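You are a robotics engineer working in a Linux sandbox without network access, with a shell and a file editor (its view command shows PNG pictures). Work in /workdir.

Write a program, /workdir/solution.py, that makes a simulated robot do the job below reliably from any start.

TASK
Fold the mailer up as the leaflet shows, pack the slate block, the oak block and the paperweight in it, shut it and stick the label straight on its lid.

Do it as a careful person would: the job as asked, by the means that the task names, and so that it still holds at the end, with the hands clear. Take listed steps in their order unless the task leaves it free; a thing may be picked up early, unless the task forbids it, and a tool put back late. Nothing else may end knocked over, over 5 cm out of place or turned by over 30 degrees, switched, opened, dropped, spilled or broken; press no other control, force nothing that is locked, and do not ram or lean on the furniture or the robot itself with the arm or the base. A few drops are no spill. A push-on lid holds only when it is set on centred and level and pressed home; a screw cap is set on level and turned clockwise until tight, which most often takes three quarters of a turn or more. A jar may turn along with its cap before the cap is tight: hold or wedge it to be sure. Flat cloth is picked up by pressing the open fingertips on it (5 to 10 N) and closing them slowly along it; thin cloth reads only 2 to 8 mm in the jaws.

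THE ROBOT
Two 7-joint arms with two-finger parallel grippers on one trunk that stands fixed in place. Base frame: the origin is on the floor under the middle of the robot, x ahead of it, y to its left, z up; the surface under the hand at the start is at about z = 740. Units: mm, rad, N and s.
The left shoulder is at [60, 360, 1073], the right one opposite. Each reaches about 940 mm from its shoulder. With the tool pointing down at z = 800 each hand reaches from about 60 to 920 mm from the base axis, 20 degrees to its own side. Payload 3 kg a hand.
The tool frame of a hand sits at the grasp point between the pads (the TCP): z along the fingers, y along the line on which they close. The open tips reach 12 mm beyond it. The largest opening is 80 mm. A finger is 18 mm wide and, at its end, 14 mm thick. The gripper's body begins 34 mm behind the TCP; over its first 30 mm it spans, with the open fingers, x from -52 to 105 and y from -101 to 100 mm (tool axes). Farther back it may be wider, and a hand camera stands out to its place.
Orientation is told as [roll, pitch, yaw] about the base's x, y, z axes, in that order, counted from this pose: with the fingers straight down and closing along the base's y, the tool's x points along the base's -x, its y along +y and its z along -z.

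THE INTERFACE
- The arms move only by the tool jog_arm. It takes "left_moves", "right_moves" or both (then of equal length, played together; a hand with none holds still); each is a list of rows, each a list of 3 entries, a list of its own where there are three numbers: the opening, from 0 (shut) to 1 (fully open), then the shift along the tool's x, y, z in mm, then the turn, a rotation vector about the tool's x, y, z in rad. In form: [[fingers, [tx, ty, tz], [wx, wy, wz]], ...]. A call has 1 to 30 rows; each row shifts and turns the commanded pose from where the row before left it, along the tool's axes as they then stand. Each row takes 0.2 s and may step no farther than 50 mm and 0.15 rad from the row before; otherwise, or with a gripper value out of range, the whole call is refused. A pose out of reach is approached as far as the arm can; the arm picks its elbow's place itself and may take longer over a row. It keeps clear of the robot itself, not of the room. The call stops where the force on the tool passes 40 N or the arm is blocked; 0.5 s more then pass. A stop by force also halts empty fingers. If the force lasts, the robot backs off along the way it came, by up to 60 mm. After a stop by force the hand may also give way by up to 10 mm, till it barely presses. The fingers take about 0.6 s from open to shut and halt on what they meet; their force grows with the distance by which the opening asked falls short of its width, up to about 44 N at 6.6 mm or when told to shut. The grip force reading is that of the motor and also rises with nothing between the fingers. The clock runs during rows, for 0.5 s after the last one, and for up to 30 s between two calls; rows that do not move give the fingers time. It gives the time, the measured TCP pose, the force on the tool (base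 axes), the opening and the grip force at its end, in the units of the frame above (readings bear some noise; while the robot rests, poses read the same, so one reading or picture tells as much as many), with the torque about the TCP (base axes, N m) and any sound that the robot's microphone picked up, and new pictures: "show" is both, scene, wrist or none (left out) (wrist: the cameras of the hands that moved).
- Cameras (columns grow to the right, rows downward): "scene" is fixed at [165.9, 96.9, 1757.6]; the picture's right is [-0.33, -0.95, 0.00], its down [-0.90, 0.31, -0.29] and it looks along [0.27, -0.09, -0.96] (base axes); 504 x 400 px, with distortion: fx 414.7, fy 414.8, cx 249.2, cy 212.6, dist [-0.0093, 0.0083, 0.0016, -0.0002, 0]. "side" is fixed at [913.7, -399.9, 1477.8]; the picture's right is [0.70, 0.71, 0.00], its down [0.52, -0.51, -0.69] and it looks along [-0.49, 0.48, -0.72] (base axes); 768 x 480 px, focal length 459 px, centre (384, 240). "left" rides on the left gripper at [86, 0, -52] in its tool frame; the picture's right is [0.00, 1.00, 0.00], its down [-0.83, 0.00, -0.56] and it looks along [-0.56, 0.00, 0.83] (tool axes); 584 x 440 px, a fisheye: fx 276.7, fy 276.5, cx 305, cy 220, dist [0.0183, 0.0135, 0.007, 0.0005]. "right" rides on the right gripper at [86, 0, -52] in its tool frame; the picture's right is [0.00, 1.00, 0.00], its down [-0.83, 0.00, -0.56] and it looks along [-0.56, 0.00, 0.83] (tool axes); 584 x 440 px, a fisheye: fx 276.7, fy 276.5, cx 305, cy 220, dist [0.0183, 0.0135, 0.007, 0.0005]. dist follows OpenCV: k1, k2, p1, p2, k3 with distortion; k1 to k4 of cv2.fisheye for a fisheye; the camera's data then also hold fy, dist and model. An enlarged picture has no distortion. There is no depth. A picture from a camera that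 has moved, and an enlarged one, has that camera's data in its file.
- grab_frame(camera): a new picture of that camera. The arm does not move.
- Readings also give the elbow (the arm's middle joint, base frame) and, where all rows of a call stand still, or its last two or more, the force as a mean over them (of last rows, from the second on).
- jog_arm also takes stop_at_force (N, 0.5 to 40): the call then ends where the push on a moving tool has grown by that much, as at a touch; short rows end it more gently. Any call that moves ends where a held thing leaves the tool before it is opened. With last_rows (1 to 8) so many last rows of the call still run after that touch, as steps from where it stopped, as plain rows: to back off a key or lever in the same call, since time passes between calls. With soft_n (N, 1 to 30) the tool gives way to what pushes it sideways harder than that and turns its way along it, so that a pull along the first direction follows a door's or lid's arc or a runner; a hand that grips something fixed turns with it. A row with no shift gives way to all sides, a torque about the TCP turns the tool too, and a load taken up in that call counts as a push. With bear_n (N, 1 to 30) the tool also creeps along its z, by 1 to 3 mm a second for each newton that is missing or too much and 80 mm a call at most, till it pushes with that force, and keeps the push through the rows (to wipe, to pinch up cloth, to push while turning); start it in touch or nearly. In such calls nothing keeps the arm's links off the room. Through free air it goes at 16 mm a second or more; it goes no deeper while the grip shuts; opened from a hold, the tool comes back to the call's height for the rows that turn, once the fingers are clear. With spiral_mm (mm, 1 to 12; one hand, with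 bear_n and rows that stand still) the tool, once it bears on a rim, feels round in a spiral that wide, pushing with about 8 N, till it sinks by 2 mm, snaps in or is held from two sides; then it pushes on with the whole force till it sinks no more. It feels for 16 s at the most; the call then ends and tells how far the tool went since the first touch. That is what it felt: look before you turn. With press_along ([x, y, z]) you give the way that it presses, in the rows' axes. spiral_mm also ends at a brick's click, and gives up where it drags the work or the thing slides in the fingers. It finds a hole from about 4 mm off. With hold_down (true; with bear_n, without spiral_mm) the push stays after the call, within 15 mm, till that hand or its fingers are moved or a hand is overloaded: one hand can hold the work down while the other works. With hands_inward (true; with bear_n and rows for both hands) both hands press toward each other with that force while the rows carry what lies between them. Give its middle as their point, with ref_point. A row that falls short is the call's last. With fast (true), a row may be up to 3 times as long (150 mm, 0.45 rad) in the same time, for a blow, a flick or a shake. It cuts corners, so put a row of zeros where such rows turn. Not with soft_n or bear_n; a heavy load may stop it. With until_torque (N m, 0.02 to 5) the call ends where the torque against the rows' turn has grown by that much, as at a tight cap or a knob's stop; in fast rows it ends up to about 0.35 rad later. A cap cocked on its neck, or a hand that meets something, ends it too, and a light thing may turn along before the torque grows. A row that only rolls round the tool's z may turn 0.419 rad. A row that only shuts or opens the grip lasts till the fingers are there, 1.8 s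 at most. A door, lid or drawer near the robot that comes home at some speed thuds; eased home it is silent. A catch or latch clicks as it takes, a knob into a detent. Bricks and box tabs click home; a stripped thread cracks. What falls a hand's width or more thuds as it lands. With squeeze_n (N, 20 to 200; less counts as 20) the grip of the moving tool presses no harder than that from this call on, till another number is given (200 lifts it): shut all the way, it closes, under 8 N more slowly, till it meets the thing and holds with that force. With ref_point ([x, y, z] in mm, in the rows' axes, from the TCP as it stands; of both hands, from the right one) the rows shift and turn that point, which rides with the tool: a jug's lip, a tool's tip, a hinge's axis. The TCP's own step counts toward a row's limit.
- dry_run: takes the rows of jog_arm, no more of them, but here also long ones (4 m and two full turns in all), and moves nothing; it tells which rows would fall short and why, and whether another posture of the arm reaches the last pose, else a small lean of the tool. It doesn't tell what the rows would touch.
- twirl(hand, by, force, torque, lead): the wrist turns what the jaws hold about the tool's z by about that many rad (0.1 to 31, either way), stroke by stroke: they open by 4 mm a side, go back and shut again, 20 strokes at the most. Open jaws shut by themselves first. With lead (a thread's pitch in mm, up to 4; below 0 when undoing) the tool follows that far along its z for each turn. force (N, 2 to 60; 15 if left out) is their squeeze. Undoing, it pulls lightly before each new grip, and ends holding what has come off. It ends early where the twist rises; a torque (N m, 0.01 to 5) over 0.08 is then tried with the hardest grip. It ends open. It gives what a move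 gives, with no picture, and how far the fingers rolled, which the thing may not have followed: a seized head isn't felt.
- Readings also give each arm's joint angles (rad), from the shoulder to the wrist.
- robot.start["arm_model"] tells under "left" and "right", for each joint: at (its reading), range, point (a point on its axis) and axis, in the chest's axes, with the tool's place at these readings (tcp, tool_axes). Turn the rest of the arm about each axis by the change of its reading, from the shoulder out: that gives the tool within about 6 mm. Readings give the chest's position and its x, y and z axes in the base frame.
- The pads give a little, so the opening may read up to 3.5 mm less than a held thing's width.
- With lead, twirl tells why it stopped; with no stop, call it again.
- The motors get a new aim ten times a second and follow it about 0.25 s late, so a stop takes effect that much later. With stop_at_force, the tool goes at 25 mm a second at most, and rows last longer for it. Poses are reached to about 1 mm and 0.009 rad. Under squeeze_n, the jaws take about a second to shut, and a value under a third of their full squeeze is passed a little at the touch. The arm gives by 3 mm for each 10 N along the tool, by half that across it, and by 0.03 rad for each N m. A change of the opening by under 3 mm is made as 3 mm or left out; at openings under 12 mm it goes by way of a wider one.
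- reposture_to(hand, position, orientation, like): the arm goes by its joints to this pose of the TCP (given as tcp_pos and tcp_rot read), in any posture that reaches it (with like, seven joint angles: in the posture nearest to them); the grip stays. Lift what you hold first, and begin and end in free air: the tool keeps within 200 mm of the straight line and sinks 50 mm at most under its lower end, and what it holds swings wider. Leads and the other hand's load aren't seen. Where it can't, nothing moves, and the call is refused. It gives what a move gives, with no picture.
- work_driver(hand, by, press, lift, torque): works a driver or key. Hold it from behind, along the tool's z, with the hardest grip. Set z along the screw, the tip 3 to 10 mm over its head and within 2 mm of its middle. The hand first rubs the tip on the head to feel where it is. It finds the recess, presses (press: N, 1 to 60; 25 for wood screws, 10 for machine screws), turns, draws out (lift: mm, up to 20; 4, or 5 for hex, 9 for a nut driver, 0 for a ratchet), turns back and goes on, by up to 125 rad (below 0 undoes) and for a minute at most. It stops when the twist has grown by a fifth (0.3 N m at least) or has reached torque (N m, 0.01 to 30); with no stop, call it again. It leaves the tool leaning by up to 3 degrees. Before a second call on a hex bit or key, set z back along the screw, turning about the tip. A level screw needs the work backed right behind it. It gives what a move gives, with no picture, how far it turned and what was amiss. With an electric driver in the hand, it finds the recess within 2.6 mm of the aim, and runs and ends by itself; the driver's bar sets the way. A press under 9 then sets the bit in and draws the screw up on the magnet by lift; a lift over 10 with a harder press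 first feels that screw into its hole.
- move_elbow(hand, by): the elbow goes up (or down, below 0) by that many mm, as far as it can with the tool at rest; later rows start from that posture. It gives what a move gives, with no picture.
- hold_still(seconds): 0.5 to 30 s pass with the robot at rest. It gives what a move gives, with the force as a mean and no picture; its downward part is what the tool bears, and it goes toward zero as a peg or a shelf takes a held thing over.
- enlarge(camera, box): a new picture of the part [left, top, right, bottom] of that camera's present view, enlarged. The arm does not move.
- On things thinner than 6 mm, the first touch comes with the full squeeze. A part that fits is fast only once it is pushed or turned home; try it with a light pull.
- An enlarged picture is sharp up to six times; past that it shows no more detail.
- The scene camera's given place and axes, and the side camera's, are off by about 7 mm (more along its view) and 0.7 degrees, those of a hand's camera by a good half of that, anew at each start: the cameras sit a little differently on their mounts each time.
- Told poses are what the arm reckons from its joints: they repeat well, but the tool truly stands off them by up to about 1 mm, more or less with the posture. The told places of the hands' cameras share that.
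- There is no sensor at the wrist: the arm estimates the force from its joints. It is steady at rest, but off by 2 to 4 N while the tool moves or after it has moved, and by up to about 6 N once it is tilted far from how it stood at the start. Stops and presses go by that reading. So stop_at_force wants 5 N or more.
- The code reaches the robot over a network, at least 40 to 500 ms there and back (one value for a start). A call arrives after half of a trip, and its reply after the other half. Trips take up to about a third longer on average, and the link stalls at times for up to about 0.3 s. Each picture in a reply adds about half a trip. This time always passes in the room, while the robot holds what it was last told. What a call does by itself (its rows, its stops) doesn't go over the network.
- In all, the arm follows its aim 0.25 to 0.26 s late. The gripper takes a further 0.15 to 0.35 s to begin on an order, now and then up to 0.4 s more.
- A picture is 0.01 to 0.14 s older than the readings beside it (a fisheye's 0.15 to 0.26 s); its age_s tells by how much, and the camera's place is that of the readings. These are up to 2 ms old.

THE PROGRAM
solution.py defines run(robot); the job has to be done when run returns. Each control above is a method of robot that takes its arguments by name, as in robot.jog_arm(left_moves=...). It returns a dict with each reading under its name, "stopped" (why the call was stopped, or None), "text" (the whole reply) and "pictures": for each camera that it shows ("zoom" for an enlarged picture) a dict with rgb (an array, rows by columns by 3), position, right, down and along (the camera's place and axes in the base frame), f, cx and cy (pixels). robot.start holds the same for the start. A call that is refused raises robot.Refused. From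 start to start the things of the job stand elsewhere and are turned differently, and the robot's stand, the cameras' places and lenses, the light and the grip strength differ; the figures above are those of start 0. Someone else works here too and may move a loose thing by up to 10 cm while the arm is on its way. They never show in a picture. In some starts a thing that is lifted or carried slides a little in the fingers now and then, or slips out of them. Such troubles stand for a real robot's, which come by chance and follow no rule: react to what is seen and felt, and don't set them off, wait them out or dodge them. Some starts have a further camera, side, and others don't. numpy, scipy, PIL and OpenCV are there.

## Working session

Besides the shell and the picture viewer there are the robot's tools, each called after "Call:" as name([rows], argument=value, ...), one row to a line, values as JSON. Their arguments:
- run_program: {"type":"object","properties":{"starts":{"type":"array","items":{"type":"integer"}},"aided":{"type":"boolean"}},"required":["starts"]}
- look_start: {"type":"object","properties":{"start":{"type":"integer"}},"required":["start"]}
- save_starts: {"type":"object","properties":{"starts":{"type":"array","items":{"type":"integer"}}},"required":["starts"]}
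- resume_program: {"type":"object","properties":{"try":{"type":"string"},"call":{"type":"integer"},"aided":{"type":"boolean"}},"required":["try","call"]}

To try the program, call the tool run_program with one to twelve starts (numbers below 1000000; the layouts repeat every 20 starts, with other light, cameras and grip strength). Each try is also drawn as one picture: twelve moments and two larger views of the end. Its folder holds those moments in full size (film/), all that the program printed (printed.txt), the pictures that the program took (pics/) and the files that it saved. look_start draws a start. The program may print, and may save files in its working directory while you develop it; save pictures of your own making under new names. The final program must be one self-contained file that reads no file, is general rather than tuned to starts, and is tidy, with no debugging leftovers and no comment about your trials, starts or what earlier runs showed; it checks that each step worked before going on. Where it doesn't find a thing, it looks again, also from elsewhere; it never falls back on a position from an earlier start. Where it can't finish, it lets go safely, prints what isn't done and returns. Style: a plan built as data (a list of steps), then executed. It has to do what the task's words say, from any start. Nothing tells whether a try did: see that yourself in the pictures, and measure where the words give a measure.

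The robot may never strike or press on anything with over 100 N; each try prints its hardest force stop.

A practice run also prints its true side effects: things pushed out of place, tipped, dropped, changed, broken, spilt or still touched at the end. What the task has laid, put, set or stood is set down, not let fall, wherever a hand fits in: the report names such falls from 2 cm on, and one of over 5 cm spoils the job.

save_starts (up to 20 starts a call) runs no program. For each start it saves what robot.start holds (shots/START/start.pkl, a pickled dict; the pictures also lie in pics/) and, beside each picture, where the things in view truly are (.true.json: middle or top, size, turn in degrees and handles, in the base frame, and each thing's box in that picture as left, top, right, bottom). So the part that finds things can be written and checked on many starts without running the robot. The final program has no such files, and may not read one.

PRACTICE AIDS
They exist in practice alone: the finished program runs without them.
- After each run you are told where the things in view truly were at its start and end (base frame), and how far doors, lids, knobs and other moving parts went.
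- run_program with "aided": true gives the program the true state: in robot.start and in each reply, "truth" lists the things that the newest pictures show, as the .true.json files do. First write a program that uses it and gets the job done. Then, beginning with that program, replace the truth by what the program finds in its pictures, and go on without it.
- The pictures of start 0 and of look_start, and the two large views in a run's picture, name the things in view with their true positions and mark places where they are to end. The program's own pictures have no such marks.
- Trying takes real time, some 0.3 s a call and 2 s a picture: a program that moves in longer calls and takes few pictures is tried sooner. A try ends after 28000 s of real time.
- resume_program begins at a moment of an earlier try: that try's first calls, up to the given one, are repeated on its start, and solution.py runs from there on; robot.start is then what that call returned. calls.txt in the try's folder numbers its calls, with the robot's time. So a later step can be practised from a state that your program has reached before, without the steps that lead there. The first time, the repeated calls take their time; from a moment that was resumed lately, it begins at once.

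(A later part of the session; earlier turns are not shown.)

```bash
cd /workdir && pkill -f fakeall; pkill -f fake3; cat src/20_steps.py src/25_arms.py src/60_job.py
```

```text
# ================================================================ the steps that plans are made of

Within = namedtuple('Within', 'place')              # the poses of the next steps are in this frame
Aloof = namedtuple('Aloof', 'place')                # the same, for steps in which the hands keep off the mailer
Reach = namedtuple('Reach', 'hand pose height')     # up to that height, across in a chosen posture, and down
Move = namedtuple('Move', 'paths speed options')    # {hand: poses} in step, at `speed` mm a row
Touch = namedtuple('Touch', 'hand pose')            # feels for the height of what lies under the pose
Press = namedtuple('Press', 'hand force')           # after a Touch, pushes with this force vector
Wait = namedtuple('Wait', 'seconds')
Call = namedtuple('Call', 'function')               # function(job) senses, corrects or raises Setback
PutBack = namedtuple('PutBack', 'hand steps')       # from here on, how this hand sets its load down after a setback


def move(hand, poses, speed, **options):
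    return Move({hand: poses if isinstance(poses, list) else [poses]}, speed, options)


def raised_to(pose, height):
    return vec(*pose[0][:2], max(pose[0][2], TABLE + height)), pose[1], pose[2]


def in_step(now, paths, length, angle):
    """Cuts the paths of one hand or both into rows: a list of {hand: pose}."""
    rows, now = [], {hand: now[hand] for hand in paths}
    for i in range(max(map(len, paths.values()))):
        goals = {hand: path[min(i, len(path) - 1)] for hand, path in paths.items()}
        twists = {hand: Rotation.from_matrix(now[hand][1].T @ goal[1]).as_rotvec() for hand, goal in goals.items()}
        count = max(max(np.linalg.norm(goals[hand][0] - now[hand][0]) / length, np.linalg.norm(twists[hand]) / angle)
                    for hand in goals)
        count = max(1, int(np.ceil(count - 1e-6)))
        for share in np.arange(1, count + 1) / count:
            rows.append({hand: (now[hand][0] + share * (goal[0] - now[hand][0]),
                                now[hand][1] @ Rotation.from_rotvec(share * twists[hand]).as_matrix(), goal[2])
                         for hand, goal in goals.items()})
        now = goals
    return rows


class Rehearsal:
    """Plays steps on the model of the arms. Chooses the posture in which each Reach arrives, and
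    tells the least margin (mm) that is then kept to the room, the other arm and the joints' ends."""

    ENOUGH = 45.

    def __init__(self, steps, aims):
        self.frames, self.legs = [dict(aims)], [[hand, None, 0] for hand in HANDS]
        self.aloof, place, now = set(), Within(BASE), dict(aims)
        for index, step in enumerate(steps):
            first = len(self.frames)
            if isinstance(step, (Within, Aloof)):
                place = step
            elif isinstance(step, Move):
                self.play(now, {hand: [place.place.pose(pose) for pose in path] for hand, path in step.paths.items()})
            elif isinstance(step, Touch):
                self.play(now, {step.hand: [place.place.pose(step.pose)]})
            elif isinstance(step, Reach):
                goal = place.place.pose(step.pose)
                self.play(now, {step.hand: [raised_to(now[step.hand], step.height)]})
                self.frames.append(dict(now))
                now[step.hand], first = raised_to(goal, step.height), len(self.frames)
                self.legs.append([step.hand, index, first])
                self.frames.append(dict(now))
                self.play(now, {step.hand: [goal]})
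            if isinstance(place, Aloof):
                self.aloof |= {id(pose) for frame in self.frames[first:] for pose in frame.values()}
        self.frames.append(dict(now))

    def play(self, now, paths):
        for row in in_step(now, paths, 50, .2):
            now.update(row)
            last = self.frames[-1]
            if any(np.linalg.norm(now[h][0] - last[h][0]) > 22 or abs(now[h][1] - last[h][1]).max() > .1 for h in row):
                self.frames.append(dict(now))

    def hand_balls(self):
        """Balls that cover all the room which the hands take up on their way, and which of them are to keep off the mailer."""
        poses = {id(pose): pose for hand, index, first in self.legs if index is not None for pose in self.poses_of(hand, first)}
        swept = []
        for p, R, opening in poses.values():
            balls = np.vstack([Linkage.SHOULDERS, Linkage.HAND])
            balls[-4:, 1] *= (opening / 2 + 7) / 47
            swept.append(np.c_[p + balls[:, :3] @ R.T, balls[:, 3]])
        return np.vstack(swept), np.repeat([key in self.aloof for key in poses], len(swept[0]))

    def poses_of(self, hand, first):
        end = min([start for h, _, start in self.legs if h == hand and start > first] + [len(self.frames)])
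        return [frame[hand] for frame in self.frames[first:end]]

    @staticmethod
    def own_margin(linkage, q, boxes, cloud, with_hand=False):
        balls = linkage.balls(q.reshape(-1, 7)).reshape(*q.shape[:-1], -1, 4)
        outer = balls[..., FOREARM.start:, :] if with_hand else balls[..., FOREARM, :]
        cramped = (q[..., 3] > 2.65) & (-linkage.handedness * q[..., 4] > 1.1)      # the controller then wants more room
        wrist = balls[..., FOREARM.stop - 5:, :]
        margins = [200 * linkage.slack(q), clearance(outer, boxes), cloud_clearance(outer, cloud),
                   (outer[..., 2] - outer[..., 3]).min(-1) - TABLE, gap(balls[..., UPPER_ARM, :], wrist) - 20,
                   np.where(cramped, gap(balls[..., PILLAR, :], wrist) - 90, np.inf)]
        return np.min(margins, (0, 1)), balls

    def try_leg(self, linkage, starts, poses, boxes, cloud):
        """The best few of these postures: their margins, and their joints and balls at each pose."""
        q, track, strain, last = starts, [], np.zeros(len(starts)), None
        for pose in poses:
            if pose is not last:
                after, miss = linkage.follow(q, *pose[:2])
                strain = np.maximum(strain, np.maximum(abs(after - q).max(1) / .7, miss / 25))
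                q, last = after, pose
                track.append(q)
        margins, balls = self.own_margin(linkage, np.array(track), boxes, cloud)
        agility = linkage.agility(np.vstack(track)).reshape(len(track), -1).min(0)
        margins = np.min([margins, 80 * (1 - strain), 300 * (agility - .07)], 0)
        times = np.cumsum([a is not b for a, b in zip(poses, [None] + poses)]) - 1
        best = np.argsort(abs(starts - linkage.rest)[:, :6].sum(1) - np.minimum(margins, self.ENOUGH))[:12]
        return margins[best], np.array(track)[times][:, best], balls[times][:, best]

    def choose(self, linkages, joints, boxes, cloud, at_least=-np.inf):
        """Returns the margin, and the posture for each Reach by its place in the list of steps."""
        options, balls = [], {hand: np.zeros((len(self.frames), HAND.start + len(Linkage.HAND), 4)) for hand in HANDS}
        for hand, index, first in self.legs:
            poses, linkage = self.poses_of(hand, first), linkages[hand]
            starts = joints[hand][None] if index is None else linkage.postures(*poses[0][:2], joints[hand])
            if not len(starts):
                return -999., None
            options.append(self.try_leg(linkage, starts, poses, boxes, cloud))
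            if index is not None and options[-1][0].max() < at_least:
                return options[-1][0].max(), None
            balls[hand][first:first + len(poses)] = options[-1][2][:, 0]
        for _ in range(2):
            least, postures, now = np.inf, {}, dict(joints)
            for (hand, index, first), (margins, track, swept) in zip(self.legs, options):
                other = balls[HANDS[hand == 'left']][first:first + len(track), None]
                margins, effort = np.minimum(margins, gap_between_arms(swept, other).min(0) - 15), 0
                if index is not None:
                    way = np.linspace(now[hand], track[0], 10)
                    free, passing = self.own_margin(linkages[hand], way[1:-1], boxes, cloud, with_hand=True)
                    astray, sink = linkages[hand].wander(way)
                    margins = np.min([margins, free, gap(passing, other[:1]).min(0) - 15, (300 - astray) / 2, 75 - sink], 0)
                    effort = abs(track[0] - now[hand]).sum(1) + abs(track[0] - linkages[hand].rest)[:, :6].sum(1)
                best = np.argmax(np.minimum(margins, self.ENOUGH) - effort)
                postures[index], now[hand] = track[0, best], track[-1, best]
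                balls[hand][first:first + len(track)] = swept[:, best]
                if index is not None or len(track) > 1 and abs(track[-1] - track[0]).max() > .3:
                    least = min(least, margins[best])
        return least, postures


# ================================================================ moving the arms

class Arms:
    """Moves the hands through poses given in the base frame, and keeps the latest readings."""

    def __init__(self, robot):
        self.robot, self.last = robot, robot.start
        self.aim = {hand: (*self.pose(hand), FULL if self.width(hand) > 78 else self.width(hand)) for hand in HANDS}
        self.heard = ''

    def pose(self, hand):
        return vec(*self.last[hand + '_tcp_pos']), Rotation.from_euler('xyz', self.last[hand + '_tcp_rot']).as_matrix() @ DOWN

    def push(self, hand):
        return -vec(*self.last[hand + '_wrist_force'])

    def width(self, hand):
        return self.last[hand + '_gripper_width']

    def holds(self, hand):
        return self.aim[hand][2] == 0 and self.width(hand) > .8

    def joints(self):
        return {hand: vec(*self.last[hand + '_joint angles']) for hand in HANDS}

    def call(self, name, **arguments):
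        try:
            self.last = {**self.last, **getattr(self.robot, name)(**arguments)}
        except self.robot.Refused as refusal:
            raise Setback(f'{name} was refused: {refusal}')
        self.heard += ' '.join(line for line in self.last['text'].split('\n') if 'heard' in line)

    def take_pose_as_aim(self, *hands):
        for hand in hands:
            self.aim[hand] = (*self.pose(hand), self.aim[hand][2])

    def go(self, paths, speed=45., turn=.145, **options):
        """Plays the paths. Returns whether a touch that was asked for ended them."""
        rows = in_step(self.aim, paths, speed, turn)
        while rows:
            moves = {hand + '_moves': [] for hand in paths}
            for row in rows[:30]:
                for hand, (p, R, opening) in row.items():
                    start, axes, _ = self.aim[hand]
                    moves[hand + '_moves'].append([float(np.clip(opening / FULL, 0, 1)), (axes.T @ (p - start)).tolist(),
                                                   Rotation.from_matrix(axes.T @ R).as_rotvec().tolist()])
                self.aim.update(row)
            self.call('jog_arm', **moves, **options)
            stop = self.last['stopped']
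            if stop or 'out of reach' in self.last['text']:
                self.take_pose_as_aim(*paths)
                if stop and 'as much as was asked' in stop:
                    return True
                if not stop or 'left the tool' not in stop:
                    raise Setback(stop or 'a pose was out of reach')
                if not all(path[-1][2] == 0 for path in paths.values()):
                    return self.go({hand: path[-1:] for hand, path in paths.items()}, speed, turn, **options)
                raise Setback('the jaws lost what they held')
            rows = rows[30:]
        return False

    def swing(self, hand, pose, posture):
        """Goes by the joints to a pose in free air."""
        angles = Rotation.from_matrix(pose[1] @ DOWN).as_euler('xyz')
        self.call('reposture_to', hand=hand, position=pose[0].tolist(), orientation=angles.tolist(), like=posture.tolist())
        if self.last['stopped'] or np.linalg.norm(self.pose(hand)[0] - pose[0]) > 5:
            self.take_pose_as_aim(hand)
            raise Setback(self.last['stopped'] or 'a pose was not reached')
        self.aim[hand] = (*pose[:2], self.aim[hand][2])


# ================================================================ carrying plans out

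class Job:
    ATTEMPTS = 5

    def __init__(self, robot):
        self.arms = Arms(robot)
        self.linkages = {hand: Linkage(robot.start, hand) for hand in HANDS}
        self.planner, self.eyes = Planner(self.arms, self.linkages), Eyes(self.arms, self.linkages)
        self.world, self.frame, self.posture, self.put_backs = None, BASE, None, {}
        self.offset, self.tare = ({hand: np.zeros(3) for hand in HANDS} for _ in range(2))

    def undone(self):
        return [(stage, task) for stage in JOB for task in stage.tasks if not self.world or not task.done(self.world)]

    def work(self):
        """Looks, does the first task that is not yet done, and looks again, till none is left."""
        self.world, attempts = self.eyes.survey(self), Counter()
        while self.undone():
            stage, task = self.undone()[0]
            plan = self.planner.next_plan(self.world, stage)
            if not plan:
                raise Setback(f'found no way to {task.name}')
            attempts[task.name, plan.name] += 1
            if attempts[task.name, plan.name] > self.ATTEMPTS:
                raise Setback(f'could not {plan.name}')
            try:
                self.execute(plan.steps, plan.postures)
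                expected = plan.outcome
            except Setback:
                self.planner.failures[plan.name, plan.way] += 1
                self.let_go()
                expected = None
            self.go_to_lookouts()
            self.world = self.eyes.look(self, self.world, plan.outcome, expected)

    def execute(self, steps, postures=None):
        self.put_backs = {}
        for index, step in enumerate(steps):
            self.posture = postures.get(index) if postures else None
            getattr(self, type(step).__name__.lower())(*step)

    def let_go(self):
        """Draws the empty hands back, sets down what the others hold, and draws them back too."""
        def withdraw(hand):
            clear = opened(self.arms.aim[hand], max(self.arms.aim[hand][2], min(self.arms.width(hand) + 8, FULL)))
            for pose, speed in ((clear, 5), (backed(clear, 60), 10), (raised_to(backed(clear, 60), HIGH), 25)):
                self.arms.go({hand: [pose]}, speed)

        loaded = {hand: (frame, steps) for hand, (frame, steps) in self.put_backs.items() if self.arms.holds(hand)}
        for hand in sorted(HANDS, key=self.arms.holds):
            for _ in range(3):
                try:
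                    if hand in loaded:
                        self.frame, steps = loaded.pop(hand)
                        self.execute(steps)
                    if self.arms.aim[hand][0][2] < TABLE + HIGH - 1:
                        withdraw(hand)
                    break
                except Setback:
                    continue

    def go_to(self, poses):
        steps = [Within(BASE), *[Reach(hand, pose, HIGH) for hand, pose in poses.items()]]
        fixtures = self.world.fixtures() if self.world else []
        postures = Rehearsal(steps, self.arms.aim).choose(self.linkages, self.arms.joints(), fixtures, cKDTree(np.zeros((1, 3))))[1]
        if not postures:
            raise Setback('a hand could not get out of the way')
        self.execute(steps, postures)

    def go_to_lookouts(self):
        poses = {hand: lookout(hand, self.world.mailer) for hand in HANDS}
        astray = {hand: pose for hand, pose in poses.items() if np.linalg.norm(self.arms.aim[hand][0] - BASE.points(pose[0])) > 20}
        if astray:
            self.go_to(astray)

    # ------------------------------------------------------------ one method for each kind of step

    def within(self, place):
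        self.frame = place

    aloof = within

    def reach(self, hand, pose, height):
        goal, now = self.frame.pose(pose), self.arms.aim[hand]
        self.offset[hand] = np.zeros(3)
        if now[0][2] < TABLE + height - 1:
            self.arms.go({hand: [raised_to(now, height)]})
        for posture in self.linkages[hand].stations(self.arms.joints()[hand], self.posture):
            tcp, tool = self.linkages[hand].forward(posture[None])[:2]
            self.arms.swing(hand, (tcp[0], tool[0]), posture)
        self.arms.swing(hand, raised_to(goal, height), self.posture)
        if goal[0][2] < TABLE + height - 1 or abs(goal[2] - now[2]) > 1:
            easing = [shifted(goal, z=z) for z in (60, 35, 15, 0) if z == 0 or goal[0][2] + z < TABLE + height]
            self.arms.go({hand: [raised_to(goal, height), *easing]})

    def move(self, paths, speed, options=()):
        return self.arms.go({hand: [self.frame.pose(shifted(pose, *self.offset[hand])) for pose in path]
                             for hand, path in paths.items()}, speed, **dict(options))

    def touch(self, hand, pose):
        self.tare[hand] = self.push(hand)
        if not self.move({hand: [shifted(pose, z=-8)]}, 2.5, {'stop_at_force': 5}):
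            raise Setback(f'the {hand} hand felt nothing under it')
        self.offset[hand][2] = self.frame.local(self.arms.pose(hand)[0])[2] - pose[0][2]

    def press(self, hand, force):
        for _ in range(4):
            lack = force - (self.push(hand) - self.tare[hand])
            if abs(lack).max() > 2.5:
                step = self.frame.axes @ np.clip(lack / (5, 5, 3), -5, 5)
                self.arms.go({hand: [shifted(self.arms.aim[hand], *step)]}, 2)

    def wait(self, seconds):
        self.arms.call('hold_still', seconds=seconds)

    def call(self, function):
        function(self)

    def putback(self, hand, steps):
        self.put_backs[hand] = self.frame, steps

    # ------------------------------------------------------------ for the steps that sense

    def push(self, hand):
        return self.arms.push(hand) @ self.frame.axes

    def glance_at_block(self, hand, name):
        """Looks at the block from just above it, and aims at where it is now."""
        seen = self.eyes.block_under(hand, name, self.frame)
        if not seen or seen.distance(self.frame) > 12 or abs(self.frame.turn_to(seen)) > 12:
            raise Setback(f'the {name} is not where it was')
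        self.frame = seen


def run(robot):
    job = Job(robot)
    try:
        job.work()
    except Setback as setback:
        job.let_go()
        print(f'Stopped: {setback}. Not done:', ', '.join(task.name for _, task in job.undone()))
```

```bash
cd /workdir && cat src/30_vision.py src/35_eyes.py
```

```text
# ================================================================ pictures

CAMERAS = ('scene', *HANDS)


def ramp(values, low, high):
    return np.clip((values - low) / (high - low), 0, 1)


def closed(image, size):
    """The image with its dips filled where they are narrower than `size` pixels."""
    return cv2.morphologyEx(image, cv2.MORPH_CLOSE, np.ones((2 * round(size / 2) + 1,) * 2, np.uint8))


class View:
    """A picture, its camera, and which of its pixels are free of the robot."""

    def __init__(self, camera, picture, balls, opening, error):
        self.camera, self.rgb = camera, np.float32(picture['rgb'])
        self.told = vec(*picture['position']), np.array([picture[axis] for axis in ('right', 'down', 'along')]).T
        self.focal, self.centre = vec(picture['f'], picture.get('fy', picture['f'])), vec(picture['cx'], picture['cy'])
        self.fisheye = 'fish' in str(picture.get('model'))
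        self.dist = np.zeros(5) if picture.get('dist') is None else vec(*picture['dist'])
        self.correct(error)
        self.free, self.clues = np.ones(self.rgb.shape[:2], np.uint8), {}
        if camera in HANDS:
            down, right = np.indices(self.free.shape) - self.centre[::-1, None, None]
            self.free[(down > 165) | (down > 66) & (abs(right) > 1.1 * opening) | (np.hypot(down, right) > 290)] = 0
        for ball, pixel in zip(balls, self.project(balls[:, :3])):
            ray = ball[:3] - self.position
            if ray @ self.axes[:, 2] > 40:
                depth = .8 * np.linalg.norm(ray) if self.fisheye else ray @ self.axes[:, 2]
                cv2.circle(self.free, tuple(map(int, pixel)), int(self.focal[0] * (ball[3] + 16) / depth), 0, -1)

    def correct(self, error):
        """`error` is the camera's shift (mm) and turn (degrees) from its told place, in its own axes."""
        position, axes = self.told
        self.position, self.axes = position + axes @ error[:3], axes @ Rotation.from_rotvec(error[3:], degrees=True).as_matrix()

    def project(self, points):
        """The pixels of these points; far outside the picture for those that lie behind the camera."""
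        local = (np.asarray(points) - self.position) @ self.axes
        plane, k = local[..., :2] / np.maximum(local[..., 2:], 1e-3), self.dist
        squared = (plane ** 2).sum(-1, keepdims=True) + 1e-12
        if self.fisheye:
            angle = np.arctan(np.sqrt(squared))
            plane = plane * angle * np.polyval([*k[::-1], 1], angle ** 2) / np.sqrt(squared)
        else:
            tangential, near = vec(k[3], k[2]), np.minimum(squared, 1.2)
            plane = plane * (np.polyval([k[4], k[1], k[0], 1], near) + 2 * np.clip(plane @ tangential, -1, 1)[..., None]) + near * tangential
        return np.clip(plane * self.focal + self.centre, -2000, 2000)

    def pixel_size(self, points):
        return np.linalg.norm(points - self.position, axis=-1) / self.focal[0]

    def sample(self, image, points, outside=0.):
        return at_pixels(image, self.project(points), outside)

    def where_free(self, image, points):
        """The image's values at these points, and NaN where they are hidden."""
        return self.sample(np.where(self.free.reshape(self.free.shape + (1,) * (image.ndim - 2)), image, np.nan), points, np.nan)

    def balance(self, white):
        """Scales the colours so that the table is white, and works out the signs of the things."""
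        linear = (self.rgb + 8) / np.float32(white)
        red, green, blue = cv2.split(linear)
        grey, size = linear.mean(2), 1.3 * (self.position[2] - TABLE) / self.focal[0]
        self.greenness, warmth = np.log(green / np.maximum(red, blue)), np.log(red / blue)
        is_green, shade = ramp(self.greenness, .06, .2), -np.log(grey)
        lit = np.log(closed(cv2.blur(grey, (5, 5)), 85 / size))
        self.pattern = closed(warmth, 14 / size) - warmth
        self.clues = {'green': Clue(is_green, green - np.maximum(red, blue), .03),
                      'warm': Clue(ramp(closed(warmth, 8 / size), .25, .5) * (1 - is_green), closed(red - blue, 8 / size), .08),
                      'dark': Clue(ramp(closed((shade + lit) * (1 - is_green), 8 / size), .22, .5), closed(-grey, 8 / size), .08),
                      'black': Clue(ramp(shade, .45, .8) * (1 - is_green), -grey, .08),
                      'white': Clue(1 - ramp(shade, .3, .6), closed(grey, 5 / size), .1)}


# For each pixel: how likely it shows a thing, a value that falls across the thing's outline, and the least fall that counts.
Clue = namedtuple('Clue', 'likely value least')


def at_pixels(image, pixels, outside=0.):
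    grid = np.float32(pixels if pixels.ndim == 3 else pixels[None])
    values = cv2.remap(np.float32(image), grid, None, cv2.INTER_LINEAR, borderValue=(outside,) * 3)
    return values if pixels.ndim == 3 else values[0]


# ================================================================ fitting shapes to pictures

class Shape:
    """Flat faces on parts that are hinged to each other. Its state is x, y, yaw and the angle of each hinge."""

    def __init__(self, clue, faces, hinges=(), spacing=10):
        """faces: (part, corners anticlockwise as seen from outside); hinges: (parent part, pivot, axis) for the parts after the first."""
        outlines = [along_outline(corners, spacing) for _, corners in faces]
        counts = np.array([len(outline) for outline in outlines])
        self.clue, self.hinges, self.local = clue, hinges, np.vstack(outlines)
        self.part, self.face = np.repeat([part for part, _ in faces], counts), np.repeat(np.arange(len(faces)), counts)
        self.faces = np.split(np.arange(counts.sum()), np.cumsum(counts)[:-1])
        self.next = np.concatenate([np.roll(indices, -1) for indices in self.faces])
        self.axes = np.array([Z] + [axis for _, _, axis in hinges])

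    def points(self, state):
        turns = Rotation.from_rotvec(self.axes * state[2:, None], degrees=True).as_matrix()
        R, t = [turns[0]], [vec(*state[:2], TABLE)]
        for (parent, pivot, _), turn in zip(self.hinges, turns[1:]):
            R.append(R[parent] @ turn)
            t.append(t[parent] + R[parent] @ pivot - R[-1] @ pivot)
        return np.einsum('nij,nj->ni', np.array(R)[self.part], self.local) + np.array(t)[self.part]

    def draw(self, view, points):
        """The silhouette, the pixels of the points, and which of them are on faces turned to the camera."""
        pixels, mask = view.project(points), np.zeros_like(view.free)
        after = pixels[self.next]
        facing = np.bincount(self.face, pixels[:, 1] * after[:, 0] - pixels[:, 0] * after[:, 1]) > 0
        for face in np.flatnonzero(facing):
            cv2.fillPoly(mask, [np.int32(8 * pixels[self.faces[face]])], 1, shift=3)
        return mask, pixels, facing[self.face]

    def hide(self, views, state):
        for view in views:
            view.free[cv2.dilate(self.draw(view, self.points(state))[0], np.ones((7, 7), np.uint8)) > 0] = 0

    def matcher(self, views):
        """A function of the state: by how much area (mm²) the silhouettes cover the thing rather than anything else."""
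        weights = [(2 * view.clues[self.clue].likely - 1) * view.free for view in views]

        def match(state):
            points, area = self.points(state), 0.
            for view, weight in zip(views, weights):
                mask = self.draw(view, points)[0]
                area += cv2.mean(weight, mask)[0] * cv2.countNonZero(mask) * view.pixel_size(vec(*state[:2], TABLE)) ** 2
            return area
        return match

    def agreement(self, views, state):
        """The share of the silhouettes that shows the thing, and their area (mm²) in sight."""
        shown = seen = 1e-3
        for view in views:
            mask = self.draw(view, self.points(state))[0] * view.free * view.pixel_size(vec(*state[:2], TABLE)) ** 2
            shown, seen = shown + (mask * view.clues[self.clue].likely).sum(), seen + mask.sum()
        return shown / seen, seen

    def edges(self, view, state, reach):
        """Looks across the silhouette, up to `reach` mm: for which points an edge is found, at which pixels, and its normals."""
        points, clue = self.points(state), view.clues[self.clue]
        mask, pixels, facing = self.draw(view, points)
        middle, along = (pixels + pixels[self.next]) / 2, pixels[self.next] - pixels
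        length = np.linalg.norm(along, axis=1, keepdims=True) + 1e-9
        normal = along[:, ::-1] * (-1, 1) / length
        span = max(2., reach / view.pixel_size(vec(*state[:2], TABLE)))
        steps = np.arange(-span - 1.5, span + 1.6, .5)
        across = middle[:, None] + normal[:, None] * steps[:, None]
        covered = at_pixels(mask, across)
        found = np.flatnonzero(facing & (length[:, 0] > 1.5) & (at_pixels(view.free, across).min(1) > .99)
                               & (covered[:, (steps > 2) & (steps < 6)].max(1) < .5) & (covered[:, (steps < -1) & (steps > -3)].min(1) > .5))
        if not len(found):
            return found, middle[found], normal[found]
        profile = sum(at_pixels(clue.value, across[found] + shift * along[found, None]) for shift in (-.33, 0, .33)) / 3
        falls, places = profile[:, :-6] - profile[:, 6:], steps[3:-3]
        peak = np.argmax(falls * (1 - .5 * (places / span) ** 2), 1)
        near = np.maximum(falls - falls[np.arange(len(found)), peak, None] / 2, 0) * (abs(places - places[peak, None]) < 2.1)
        offset, sharp = near @ places / (near.sum(1) + 1e-9), falls[np.arange(len(found)), peak] > clue.least
        return found[sharp], (middle[found] + normal[found] * offset[:, None])[sharp], normal[found[sharp]]

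    def fit(self, views, state, expected, spread, reaches=(9, 5, 3), cameras=None):
        """The state whose outline lies best on the edges in the pictures, with `spread` as the doubt about the expected one.
        `cameras` holds the cameras' errors if those are to be fitted too."""
        def misses(unknowns):
            points = self.points(unknowns[:len(state)])
            middles, out = (points + points[self.next]) / 2, [(unknowns - prior) / doubt]
            for view, (found, pixels, normals) in zip(views, edges):
                if cameras:
                    cameras[view.camera] = unknowns[len(state):].reshape(-1, 6)[CAMERAS.index(view.camera)]
                    view.correct(cameras[view.camera])
                miss = ((view.project(middles[found]) - pixels) * normals).sum(1)
                out.append(np.sign(miss) * np.sqrt(np.log1p(miss ** 2)) / 1.2)
            return np.concatenate(out)

        unknowns, prior, doubt = state, expected, spread
        if cameras:
            unknowns, prior = np.concatenate([state, *[cameras[camera] for camera in CAMERAS]]), np.r_[expected, np.zeros(18)]
            doubt = np.r_[spread, np.repeat([6, .6, 3, .3, 3, .3], 3)]
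        for reach in reaches:
            edges = [self.edges(view, unknowns[:len(state)], reach) for view in views]
            unknowns = unknowns + least_squares(lambda change: misses(unknowns + change), 0 * unknowns, x_scale='jac', max_nfev=8, ftol=1e-3).x
            misses(unknowns)
        return unknowns[:len(state)]


def climb(match, state, steps):
    """Tries steps {index: size} up and down, then shorter ones, for as long as the match gets better."""
    best = match(state)
    for share in (1, .35, .12):
        for _ in range(8):
            before = best
            for (index, size), sign in product(steps.items(), (1, -1)):
                other = state + sign * share * size * (np.arange(len(state)) == index)
                value = match(other)
                if value > best:
                    state, best = other, value
            if best == before:
                break
    return best, state


def best_of(results):
    return max(results, key=lambda result: result[0])


def box_shape(clue, lower, upper):
    foot = rectangle(*np.subtract(upper, lower)[:2]) + np.add(lower, upper)[:2] / 2
    sides = [[(*a, lower[2]), (*b, lower[2]), (*b, upper[2]), (*a, upper[2])] for a, b in zip(foot, np.roll(foot, -1, 0))]
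    return Shape(clue, [(0, corners) for corners in [[(*corner, upper[2]) for corner in foot], *sides]], spacing=8)


def mailer_shape():
    names, faces = list(PANELS), []
    for part, (_, _, _, outline) in enumerate(PANELS.values()):
        corners = outline if cv2.contourArea(np.float32(outline), True) > 0 else outline[::-1]
        faces += [(part, [(*corner, BOARD) for corner in corners]), (part, [(*corner, 0) for corner in corners[::-1]])]
    return Shape('green', faces, [(names.index(parent), vec(*point, BOARD / 2), axis) for parent, point, axis, _ in list(PANELS.values())[1:]])


def state_of(place, angles=None):
    return vec(place.x, place.y, place.yaw, *[angles[name] for name in HINGES if angles])


HINGES = list(PANELS)[1:]
MAILER = mailer_shape()
BLOCK_SHAPES = {name: box_shape('dark' if name == 'slate block' else 'warm', *block_box(name, None)[1:]) for name in BLOCKS}
FEEDER = box_shape('black', (-60, -18, 0), (60, 100, FEEDER_TOP))
LABEL = Shape('white', [(0, np.c_[rectangle(LABEL_WIDTH, LABEL_LENGTH), np.full(4, FEEDER_TOP)])], spacing=6)
LEAFLET = Shape('green', [(0, [rot(X, -LEAFLET_LEAN) @ (x, 0, z) for x, z in rectangle(420, 310) + (0, 150)])], spacing=30)
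# ================================================================ finding the things

def table_white(views):
    """The colour of the table in these pictures: that of the brighter part of its middle."""
    grid = level_grid(np.arange(460, 760, 8.), np.arange(-240, 520, 8.), 0)
    colours = np.vstack([view.where_free(view.rgb + 8, grid).reshape(-1, 3) for view in views])
    colours = colours[np.isfinite(colours[:, 0])]
    return np.median(colours[colours[:, 0] >= np.percentile(colours[:, 0], 55)], 0)


def table_edge(views, xs, ys, axis):
    """Where, along x or y, the dark gap beside the table gives way to its top."""
    steps = []
    for view in views:
        blue = np.moveaxis(np.log(view.where_free(view.rgb[..., 2] + 10, level_grid(xs, ys, 0))), axis, 0)
        steps.append(np.clip(blue[4:] - blue[:-4], -.6, .6))
    steps = np.hstack(steps)
    seen = np.isfinite(steps).sum(1)
    strength = np.nansum(steps, 1) / np.maximum(seen, .5 * seen.max())
    return (xs, ys)[axis][2 + np.argmax(np.convolve(strength, (1, 2, 1), 'same'))]


def find_leaflet(views, edge):
    """By its two rows of five green drawings, with white paper above and below each."""
    marks = np.array([(x, 0, z + beside) for beside in (0, -52, 62) for x in range(-160, 161, 80) for z in (58, 190)])
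    grid = level_grid(np.arange(edge + 400, edge + 760, 8.), np.arange(-200, 400, 10.), 0).reshape(-1, 3)
    maps = [cv2.GaussianBlur(np.clip(view.greenness, -.15, .3), (0, 0), view.focal[0] / 120) for view in views]
    results = []
    for yaw in range(-120, -59, 3):
        points = grid[:, None] + marks @ Place(0, 0, yaw, lean=LEAFLET_LEAN).axes.T
        green = np.array([view.where_free(image, points) for view, image in zip(views, maps)]).reshape(len(views), -1, 3, 10)
        scores = np.nansum(green[:, :, 0] - green[:, :, 1:].max(2), (0, 2))
        results.append((scores.max(), Place(*grid[scores.argmax(), :2], yaw, lean=LEAFLET_LEAN)))
    return best_of(results)[1]


def blobs(views, clue, xs, ys, z, size, count):
    """The middles of the clearest patches of about that size, on a level grid."""
    maps = np.array([view.where_free(view.clues[clue].likely, level_grid(xs, ys, z)) for view in views])
    likely = np.float32(np.nansum(maps, 0) / (np.isfinite(maps).sum(0) + .3))
    cells = round(size / (xs[1] - xs[0]))
    score = cv2.blur(likely, (cells,) * 2, borderType=cv2.BORDER_CONSTANT) - .5 * cv2.blur(likely, (3 * cells,) * 2)
    middles = []
    while len(middles) < count and score.max() > .15:
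        i, j = np.unravel_index(score.argmax(), score.shape)
        middles.append((xs[i], ys[j]))
        cv2.circle(score, (int(j), int(i)), round(1.1 * cells), 0, -1)
    return middles


def search_mailer(views, angles, xs, ys):
    """Anywhere on the table and turned any way, with these folds."""
    match, middle = MAILER.matcher(views), MAILER.points(state_of(BASE, angles)).mean(0) * (1, 1, 0)
    states = [state_of(Place(*(spot - (rot(Z, yaw) @ middle)[:2]), yaw), angles)
              for spot in blobs(views, 'green', xs, ys, 0, 250, 1) for yaw in range(0, 360, 15)]
    return [climb(match, state, {0: 30, 1: 30, 2: 8}) for state in sorted(states, key=match)[-5:]]
```

```bash
cd /workdir && cat src/45_pack.py src/50_plan.py
```

```text
# ================================================================ plans for the blocks and the label

CARRY = 140.        # the height at which a block is carried: the hand then clears the lid's wings
ON_RIMS = 35.5      # the height of the hand when its palm lies on the side walls

# The hand is too wide to let a block go nearer than 28 mm to a side wall, so the second one pushes the first aside.
# name: (how far the fingertips reach down its sides, where along the floor it goes down and then where it is left)
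PACKING = {'slate block': (8, [-39]), 'oak block': (6, [18, -12]), 'paperweight': (8, [36])}


def block_grasp(world, name, camera):
    """The jaws astride the block, opened as far as its neighbours allow."""
    place, width, R = world.blocks[name], gripped_width(name, camera), attitude(camera)
    others = [block_box(*other) for other in world.blocks.items() if other[0] != name]
    for opening in np.minimum(width + vec(24, 18, 12, 8), FULL):
        fingers = place.points([R @ (x, y * (opening / 2 + 14), -8) for x in (-9, 0, 9) for y in (-1, 1)])
        if clearance(as_balls(fingers), others) > 4:
            break
    return vec(0, 0, BLOCKS[name][2] + 12 - PACKING[name][0]), R, opening


def gripped_width(name, camera):
    return BLOCKS[name][camera % 180 == 0]


def at_height(pose, z, opening=None):
    return vec(*pose[0][:2], z), pose[1], pose[2] if opening is None else opening


def set_block_down(hand, grasp, height):
    held = opened(grasp, 0)
    return [move(hand, [at_height(held, height), shifted(held, z=25)], 25), move(hand, shifted(held, z=6), 8), Touch(hand, held),
            move(hand, shifted(held, z=.5), 2), move(hand, shifted(grasp, z=.5), 2), move(hand, shifted(grasp, z=40), 15)]


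def take_block(world, name, hand, camera, height):
    place, grasp, width = world.blocks[name], block_grasp(world, name, camera), gripped_width(name, camera)
    return [Aloof(place), Reach(hand, at_height(grasp, CARRY), HIGH), Call(lambda job: job.glance_at_block(hand, name)),
            move(hand, shifted(grasp, z=25), 30), move(hand, grasp, 6), *grip(hand, grasp, width - 4, width + 2),
            PutBack(hand, [Within(place), *set_block_down(hand, grasp, height)]), move(hand, at_height(grasp, height, 0), 20)]


def park_block(world, name, hand, camera, height, spot):
    return [*take_block(world, name, hand, camera, height), Aloof(spot), *set_block_down(hand, block_grasp(world, name, camera), height)]


def pack_block(world, name, hand, camera, height):
    """Brings a block in from the front and lowers it as far as the hand goes in."""
    def over(x, z, opening=0, y=-6):
        return vec(x, y, z), attitude(-90), opening

    def is_on_rims(job):
        if abs(job.offset[hand][2]) > 3:
            raise Setback(f'the {name} did not go in')

    stops, (x, y, _), parted = PACKING[name][1], world.mailer.local(world.blocks[name].origin), BLOCKS[name][1] + 5
    return [*take_block(world, name, hand, camera, height), Aloof(world.mailer),
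            move(hand, [over(x, height, y=min(y, -60)), over(stops[0], height, y=-60)], 25), Within(world.mailer),
            move(hand, [over(stops[0], CARRY, y=-30), over(stops[0], 105)], 25),
            move(hand, over(stops[0], ON_RIMS + 8), 8), Touch(hand, over(stops[0], ON_RIMS)), Call(is_on_rims),
            move(hand, [over(x, ON_RIMS + 1.5) for x in stops], 4), move(hand, over(stops[-1], ON_RIMS + 1.5, parted), 4),
            move(hand, over(stops[-1], 110, parted), 15)]


LABEL_PADS = rot(X, 45) @ attitude(0)


def peel_label(hand, R):
    """The lower pad bends the label's free end up along its arc, so that the jaws can shut on it clear of the feeder."""
    def pad(y, z, opening):
        lower = LABEL_PADS @ vec(0, finger_towards(LABEL_PADS, -Z) * opening / 2, -3)
        return vec(0, y - LABEL_LENGTH / 2, FEEDER_TOP + z) - lower, R, opening

    return [Reach(hand, pad(-40, 70, 30), 200), Call(lambda job: job.glance_at_label(hand)), move(hand, pad(-24, 30, 30), 20),
            move(hand, [pad(-24, -5, 30), pad(0, -5, 30)], 8),
            move(hand, [pad(*at, 30) for at in ((0, 2), (1.5, 9), (6, 18))], 2), *grip(hand, pad(6, 18, 30), 0, 1.5),
            move(hand, pad(40, 85, 0), 4), move(hand, pad(0, 150, 0), 15), Call(lambda job: job.check_label(hand))]


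def lay_label(hand, R, presser, x, bearing):
    """Lowers the label far end first, pins that end and lets the near end go."""
    def held(slope, length, opening=0):
        along = vec(0, -np.cos(np.radians(slope)), np.sin(np.radians(slope)))
        return vec(x, 42, 69.5) + length * along + 3 * LABEL_PADS[:, 2], R, opening

    pin, parted = tip_at(vec(x, 26, 69), -Z, attitude(bearing, 45, bearing), 16), shifted(held(18, 82, 16), 0, 5.6, 5.6)
    return [Reach(hand, shifted(held(49, 85), z=30), 200), Call(lambda job: job.check_label(hand)),
            move(hand, [held(*at) for at in ((49, 85), (44, 85), (35, 84.5), (25, 83), (18, 82))], 4),
            Reach(presser, backed(pin, 40), 200), move(presser, shifted(pin, z=8), 8), *bear_down(presser, pin, 10),
            move(hand, parted, 4), move(hand, shifted(parted, y=-32), 2), move(hand, backed(shifted(parted, y=-36), 90), 15),
            let_up(presser, pin), move(presser, backed(pin, 120), 25), Within(BASE), Reach(hand, REST[hand], HIGH)]


def press_label(hand, x, bearing):
    dabs = [tip_at(vec(x, y, 68 + .03 * y), -Z, attitude(bearing, 10, bearing), 16) for y in (2, -15, -32, 19, 35)]
    return [step for dab in dabs
            for step in (move(hand, shifted(dab, z=7), 10), *bear_down(hand, dab, 9), move(hand, shifted(dab, z=7), 5))]


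def stick_label(world, side, worker, holder, skew, slew):
    """`skew` and `slew` turn the pressing and the carrying hand aside, for the sake of their arms."""
    R, bearing, box = LABEL_PADS @ rot(Y, slew), 90 + skew * side * (1 if holder == 'left' else -1), Within(world.mailer.seen_from(side))
    return [Aloof(world.feeder.seen_from(side)), *peel_label(worker, R),
            box, *lay_label(worker, R, holder, 15 * side, bearing), box, *press_label(holder, 15 * side, bearing)]


REST = {'left': (vec(430, 320, 320), attitude(150), FULL), 'right': (vec(430, -290, 320), attitude(215), FULL)}


# ================================================================ the job, as a list of tasks

Task = namedtuple('Task', 'name done build ways result')    # build(world, **way) gives its steps
Stage = namedtuple('Stage', 'site tasks')                   # done in one place, best near `site`: x, and y from the bench
Plan = namedtuple('Plan', 'name way margin steps postures reach outcome')


def fold(name, done, build, ways, result):
    def in_place(world, side, **way):
        return [Within(world.mailer.seen_from(side)), *build(mirrored_angles(world.angles, side), **way)]
    return Task(name, done, in_place, ways, lambda world: world.folded(result))


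def past(least, *panels):
    return lambda world: all(world.angles[panel] >= least for panel in panels)


def at_end(*ends):
    """The hand on the side of that end works there, and the other one holds."""
    return [dict(side=end, holder=HANDS[end < 0], worker=HANDS[end > 0]) for end in ends]


def any_way(**choices):
    return [dict(side=side, holder=holder, worker=worker, **dict(zip(choices, values)))
            for values in product(*choices.values()) for side in (1, -1) for holder, worker in (HANDS, HANDS[::-1])]


def grasps(*cameras):
    return [dict(hand=hand, camera=camera, height=height) for height in (CARRY, HIGH) for hand in HANDS[::-1] for camera in cameras]


def side_wall(name, end):
    ears, outer = [('front ear', end), ('back ear', end)], ('outer', end)
    square = {**dict.fromkeys([*ears, outer], 90), ('rim', end): 85, ('inner', end): 95, 'front': 89, 'back': 89}
    roll = fold(f'roll the {name} side in', lambda world: world.locked(end), roll_side, at_end(end), square)
    return [fold(f'fold the {name} ears in', past(68, *ears), fold_ears, at_end(end), dict.fromkeys(ears, 87)),
            fold(f'raise the {name} side', past(22, outer), raise_side, at_end(end), {outer: 38}),
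            roll._replace(result=lambda world: roll.result(world).with_latched(end))]


def packing(name):
    def without(world):
        return replace(world, blocks={other: place for other, place in world.blocks.items() if other != name})
    return Task(f'pack the {name}', lambda world: name not in world.blocks, partial(pack_block, name=name), grasps(0, 180), without)


WINGS = ('wing', 1), ('wing', -1)

JOB = [
    Stage(None, [
        fold('loosen the front wall', past(7, 'front'), loosen_front, any_way(turn=(0, 25, -25)), {'front': 14}),
        fold('raise the front wall', past(68, 'front'), raise_front, any_way(turn=(0, 25), skew=(1, -1)), {'front': 80})]),
    Stage((460, 350), [
        fold('raise the back wall', past(55, 'back'), raise_back, at_end(1, -1), {'back': 67})]),
    Stage((475, 425), side_wall('right', 1)),
    Stage((490, 385), side_wall('left', -1)),
    Stage((490, 385), [
        *map(packing, BLOCKS),
        fold('crease the tuck', past(25, 'tuck'), crease_tuck,
             [dict(side=1, holder='right', worker='left'), dict(side=-1, holder='left', worker='right')], {'tuck': 42}),
        fold('crease the lid', past(17, 'lid'), crease_lid,
             [dict(side=1, worker='left'), dict(side=-1, worker='right')], {'lid': 35, 'tuck': 36}),
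        fold('crease the left wing', past(20, WINGS[1]), crease_wing, at_end(-1), {WINGS[1]: 34, 'lid': 28}),
        fold('crease the right wing', past(20, WINGS[0]), crease_wing, at_end(1), {WINGS[0]: 34, 'lid': 26}),
        fold('put the wings in', past(75, *WINGS), put_wings_in, at_end(1), {**dict.fromkeys(WINGS, 88), 'lid': 39, 'tuck': 40}),
        fold('shut the lid', past(84, 'lid'), shut_lid, at_end(-1, 1), {'lid': 91, 'tuck': 90}),
        Task('stick the label on', lambda world: world.labelled, stick_label, any_way(slew=(0, 25, -25, 50, -50), skew=(25, 45, 0)),
             lambda world: replace(world, labelled=True))]),
]


# ================================================================ choosing where and how to do a task

def lookout(hand, target, roll=0):
    """A pose, clear of the work, from which the hand's camera sees the target."""
    position = REST[hand][0]
    away = position[:2] - (target.x, target.y)
    bearing = np.degrees(np.arctan2(away[1], away[0]))
    slant = np.degrees(np.arctan2(np.linalg.norm(away) + 86, position[2] + 30))
    return position, attitude(bearing + roll, max(0, slant - 27), bearing), FULL


def shortfall(plans):
    return sum(max(0, Planner.GOOD - plan.margin) for plan in plans)


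class Planner:
    GOOD = 20.      # a margin, in mm, that leaves nothing to be wished

    def __init__(self, arms, linkages):
        self.arms, self.linkages = arms, linkages
        self.accepted = {}          # for each stage, the shortfall at the best site that was found
        self.known = {}             # for each task, the best way last found and its margin
        self.refusals = Counter()   # for each task, how often it has ruled out a site
        self.failures = Counter()   # for each task and way

    def rehearse(self, world, task, way, at_least):
        outcome = task.result(world)
        steps = task.build(world, **way)
        used = {step.hand for step in steps if isinstance(step, Reach)}
        steps += [Within(BASE), *[Reach(hand, lookout(hand, outcome.mailer), HIGH) for hand in HANDS if hand in used]]
        rehearsal, fixtures, doubt = Rehearsal(steps, self.arms.aim), world.fixtures(), 10 * self.failures[task.name, str(way)]
        (reach, aloof), cloud = rehearsal.hand_balls(), cKDTree(world.mailer.points(mailer_points(world.angles)))
        margin, postures = clearance(reach, fixtures) + 8, None
        if aloof.any():
            margin = min(margin, cloud_clearance(reach[aloof], cloud) + 6)
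        if margin - doubt > at_least:
            arm_margin, postures = rehearsal.choose(self.linkages, self.arms.joints(), fixtures, cloud, at_least + doubt)
            margin = min(margin, arm_margin)
        return Plan(task.name, str(way), min(margin, self.GOOD + 5) - doubt, steps, postures, reach, outcome)

    def best_way(self, world, task, at_least=-60.):
        """The first way of doing a task that keeps a good margin, or else the best one; None if none is above `at_least`.
        The way that was best before is tried first, and is kept if what limits it has not changed."""
        best, (known_way, known_margin) = None, self.known.get(task.name, (None, np.inf))
        for way in sorted(task.ways, key=lambda way: str(way) != known_way):
            plan = self.rehearse(world, task, way, at_least)
            if plan.postures and plan.margin > at_least:
                best, at_least = plan, plan.margin + 1
                self.known[task.name] = plan.way, plan.margin
            if plan.way == known_way and abs(plan.margin - known_margin) < .1 or best and best.margin > self.GOOD + 3:
                break
        return best

    def all_in_turn(self, world, tasks, allowed):
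        """Plans for these tasks, or None if their shortfall is more than is allowed. Those that were tight before are tried first."""
        worlds, plans = [world], {}
        for task in tasks:
            worlds.append(task.result(worlds[-1]))
        for task, before in sorted(zip(tasks, worlds), key=lambda pair: -self.refusals[pair[0].name]):
            at_least = max(-60, self.GOOD - allowed + shortfall(plans.values()))
            plan = plans[task.name] = self.best_way(before, task, at_least)
            if not plan:
                self.refusals[task.name] += 1
                return None
        return [plans[task.name] for task in tasks]

    @staticmethod
    def free_room(world, places):
        """The least room round the mailer in these places, where its floor has to be on the table."""
        points, floor = mailer_points(world.angles), np.c_[rectangle(186, 103), np.zeros(4)]
        outline = np.vstack([place.points(points) for place in places])
        nearest = min(place.points(floor)[:, 0].min() for place in places)
        return min(clearance(as_balls(outline), world.fixtures()), nearest - world.edge, outline[:, 0].min() - 190)

    def sites(self, world, stage):
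        x, y = max(stage.site[0], world.edge + 75), world.bench + stage.site[1]
        offsets = sorted(product(range(-120, 121, 30), range(-90, 91, 30), (0, -12, 12)),
                         key=lambda offset: np.linalg.norm(np.multiply(offset, (1, 1.2, 5))))
        sites = [Place(x + dx, y + dy, turn - 90) for dx, dy, turn in offsets]
        return [site for site in sites if self.free_room(world, [site]) > 15][:40]

    def route(self, world, goal):
        """Places through which the mailer can be drawn to the goal."""
        def through(*places):
            legs = zip(places, places[1:])
            return [a.towards(b, share) for a, b in legs
                    for share in np.linspace(0, 1, 2 + int(max(a.distance(b) / 25, abs(a.turn_to(b)) / 7)))[1:]]

        start = world.mailer
        needed = min(15, self.free_room(world, [start]) - 1)
        ways = [through(start, goal)]
        if self.free_room(world, ways[0]) < needed:
            middle = start.towards(goal, .5)
            ways += [through(start, Place(middle.x + dx, middle.y + dy, start.towards(goal, share).yaw), goal)
                     for dx, dy, share in product(range(-100, 101, 50), range(-100, 101, 50), (0, .5, 1))]
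        return max(ways, key=lambda way: min(self.free_room(world, way), needed) - .1 * len(way))

    def choose_site(self, world, stage, tasks):
        """Where the mailer is to stand for these tasks, and their plans there."""
        movable = stage.site and world.angles['lid'] < 15
        site, plans = world.mailer, self.all_in_turn(world, tasks if movable else tasks[:1], 300)
        least = shortfall(plans) + max(0, -self.free_room(world, [site])) if plans else 300
        if not movable or least <= self.accepted.get(id(stage), 0) + 10:
            return site, plans
        least -= 8
        for tried, other in enumerate(self.sites(world, stage)):
            if least <= .4 * tried:
                break
            there = self.all_in_turn(replace(world, mailer=other), tasks, least)
            if there:
                site, plans, least = other, there, shortfall(there)
        self.accepted[id(stage)] = least
        return site, plans

    @staticmethod
    def room_for(world, places, plans):
        """Balls that cover the room which the mailer and the hands need close above the table."""
        points = mailer_points(world.angles)
        balls = np.vstack([np.empty((0, 4))] + [as_balls(place.points(points)) for place in places]
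                          + [plan.reach for plan in plans if len(plan.outcome.blocks) == len(world.blocks)])
        return balls[balls[:, 2] - balls[:, 3] < TABLE + 35]

    def parking(self, world, name, needed, wanted):
        """A plan that takes a block out of the room that is needed next and, if it can, of that wanted later."""
        others = [block_box(*other) for other in world.blocks.items() if other[0] != name]
        grid = level_grid(np.arange(world.edge + 55, world.leaflet.x, 25), np.arange(world.bench + 60, world.bench + TABLE_WIDTH, 25), 10)
        balls = np.c_[grid.reshape(-1, 3), np.full(grid[..., 0].size, 40)][:, None]
        from_shoulder = np.hypot(balls[:, 0, 0] - 60, abs(balls[:, 0, 1]) - 360)
        merits = (4 * np.minimum(gap(balls, needed), 20) + np.clip(gap(balls, wanted), -10, 25)
                  + 3 * np.minimum(clearance(balls, others), 25) + 1.5 * np.minimum(clearance(balls, world.fixtures()), 85)
                  + .3 * np.minimum(np.linalg.norm(balls[:, 0, :3] - world.mailer.origin, axis=1), 330)
                  - .1 * np.linalg.norm(balls[:, 0, :3] - world.blocks[name].origin, axis=1)
                  - .6 * np.maximum(0, abs(from_shoulder - 560) - 180))
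        best = None
        for tried, (ball, yaw) in enumerate(product(balls[np.argsort(-merits)[:12], 0], (0, 90))):
            spot = Place(*ball[:2], yaw)
            task = Task(f'move the {name} aside', None, partial(park_block, name=name, spot=spot), grasps(0, 180, 90, 270),
                        lambda before: replace(before, blocks={**before.blocks, name: spot}))
            best = self.best_way(world, task, best.margin + 2 if best else -60) or best
            if best and best.margin >= self.GOOD - 5 - tried:
                break
        return best

    def regrasping(self, world):
        """A plan that sets a block down anew if, where it lies, it is hard to take the way it is packed."""
        room = self.room_for(world, [world.mailer], [])
        for name in world.blocks:
            taking = self.best_way(world, Task(f'take the {name}', None, partial(take_block, name=name), grasps(0, 180), replace))
            margin = taking.margin if taking else -60
            plan = margin < 5 and self.parking(world, name, room, room)
            if plan and plan.margin > margin + 8:
                return plan
        return None

    def next_plan(self, world, stage):
        """What to do next for this stage: clear a block away, slide the mailer, or its next task."""
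        tasks = [task for task in stage.tasks if not task.done(world)]
        regrasping = stage is JOB[-1] and self.regrasping(world)
        if regrasping:
            return regrasping
        site, plans = self.choose_site(world, stage, tasks)
        way = [world.mailer]
        if plans and site is not world.mailer:
            way += self.route(world, site)
            ways = [dict(side=side, holder=holder) for side, holder in ((1, 'left'), (-1, 'right'), (1, 'right'), (-1, 'left'))]
            plans.insert(0, self.best_way(world, Task('slide the mailer', None, partial(slide, way=way[1:]), ways,
                                                      lambda before: replace(before, mailer=site))))
        if not plans or not plans[0]:
            return None
        needed = self.room_for(world, way if len(way) > 1 else [], plans if len(way) > 1 or not stage.site else plans[:1])
        for name, place in world.blocks.items():
            if len(needed) and clearance(needed, [block_box(name, place)]) < (8 if len(way) == 1 else 14):
                return self.parking(world, name, needed, np.vstack([needed, self.room_for(world, way[-1:], plans)]))
        return plans[0]
```

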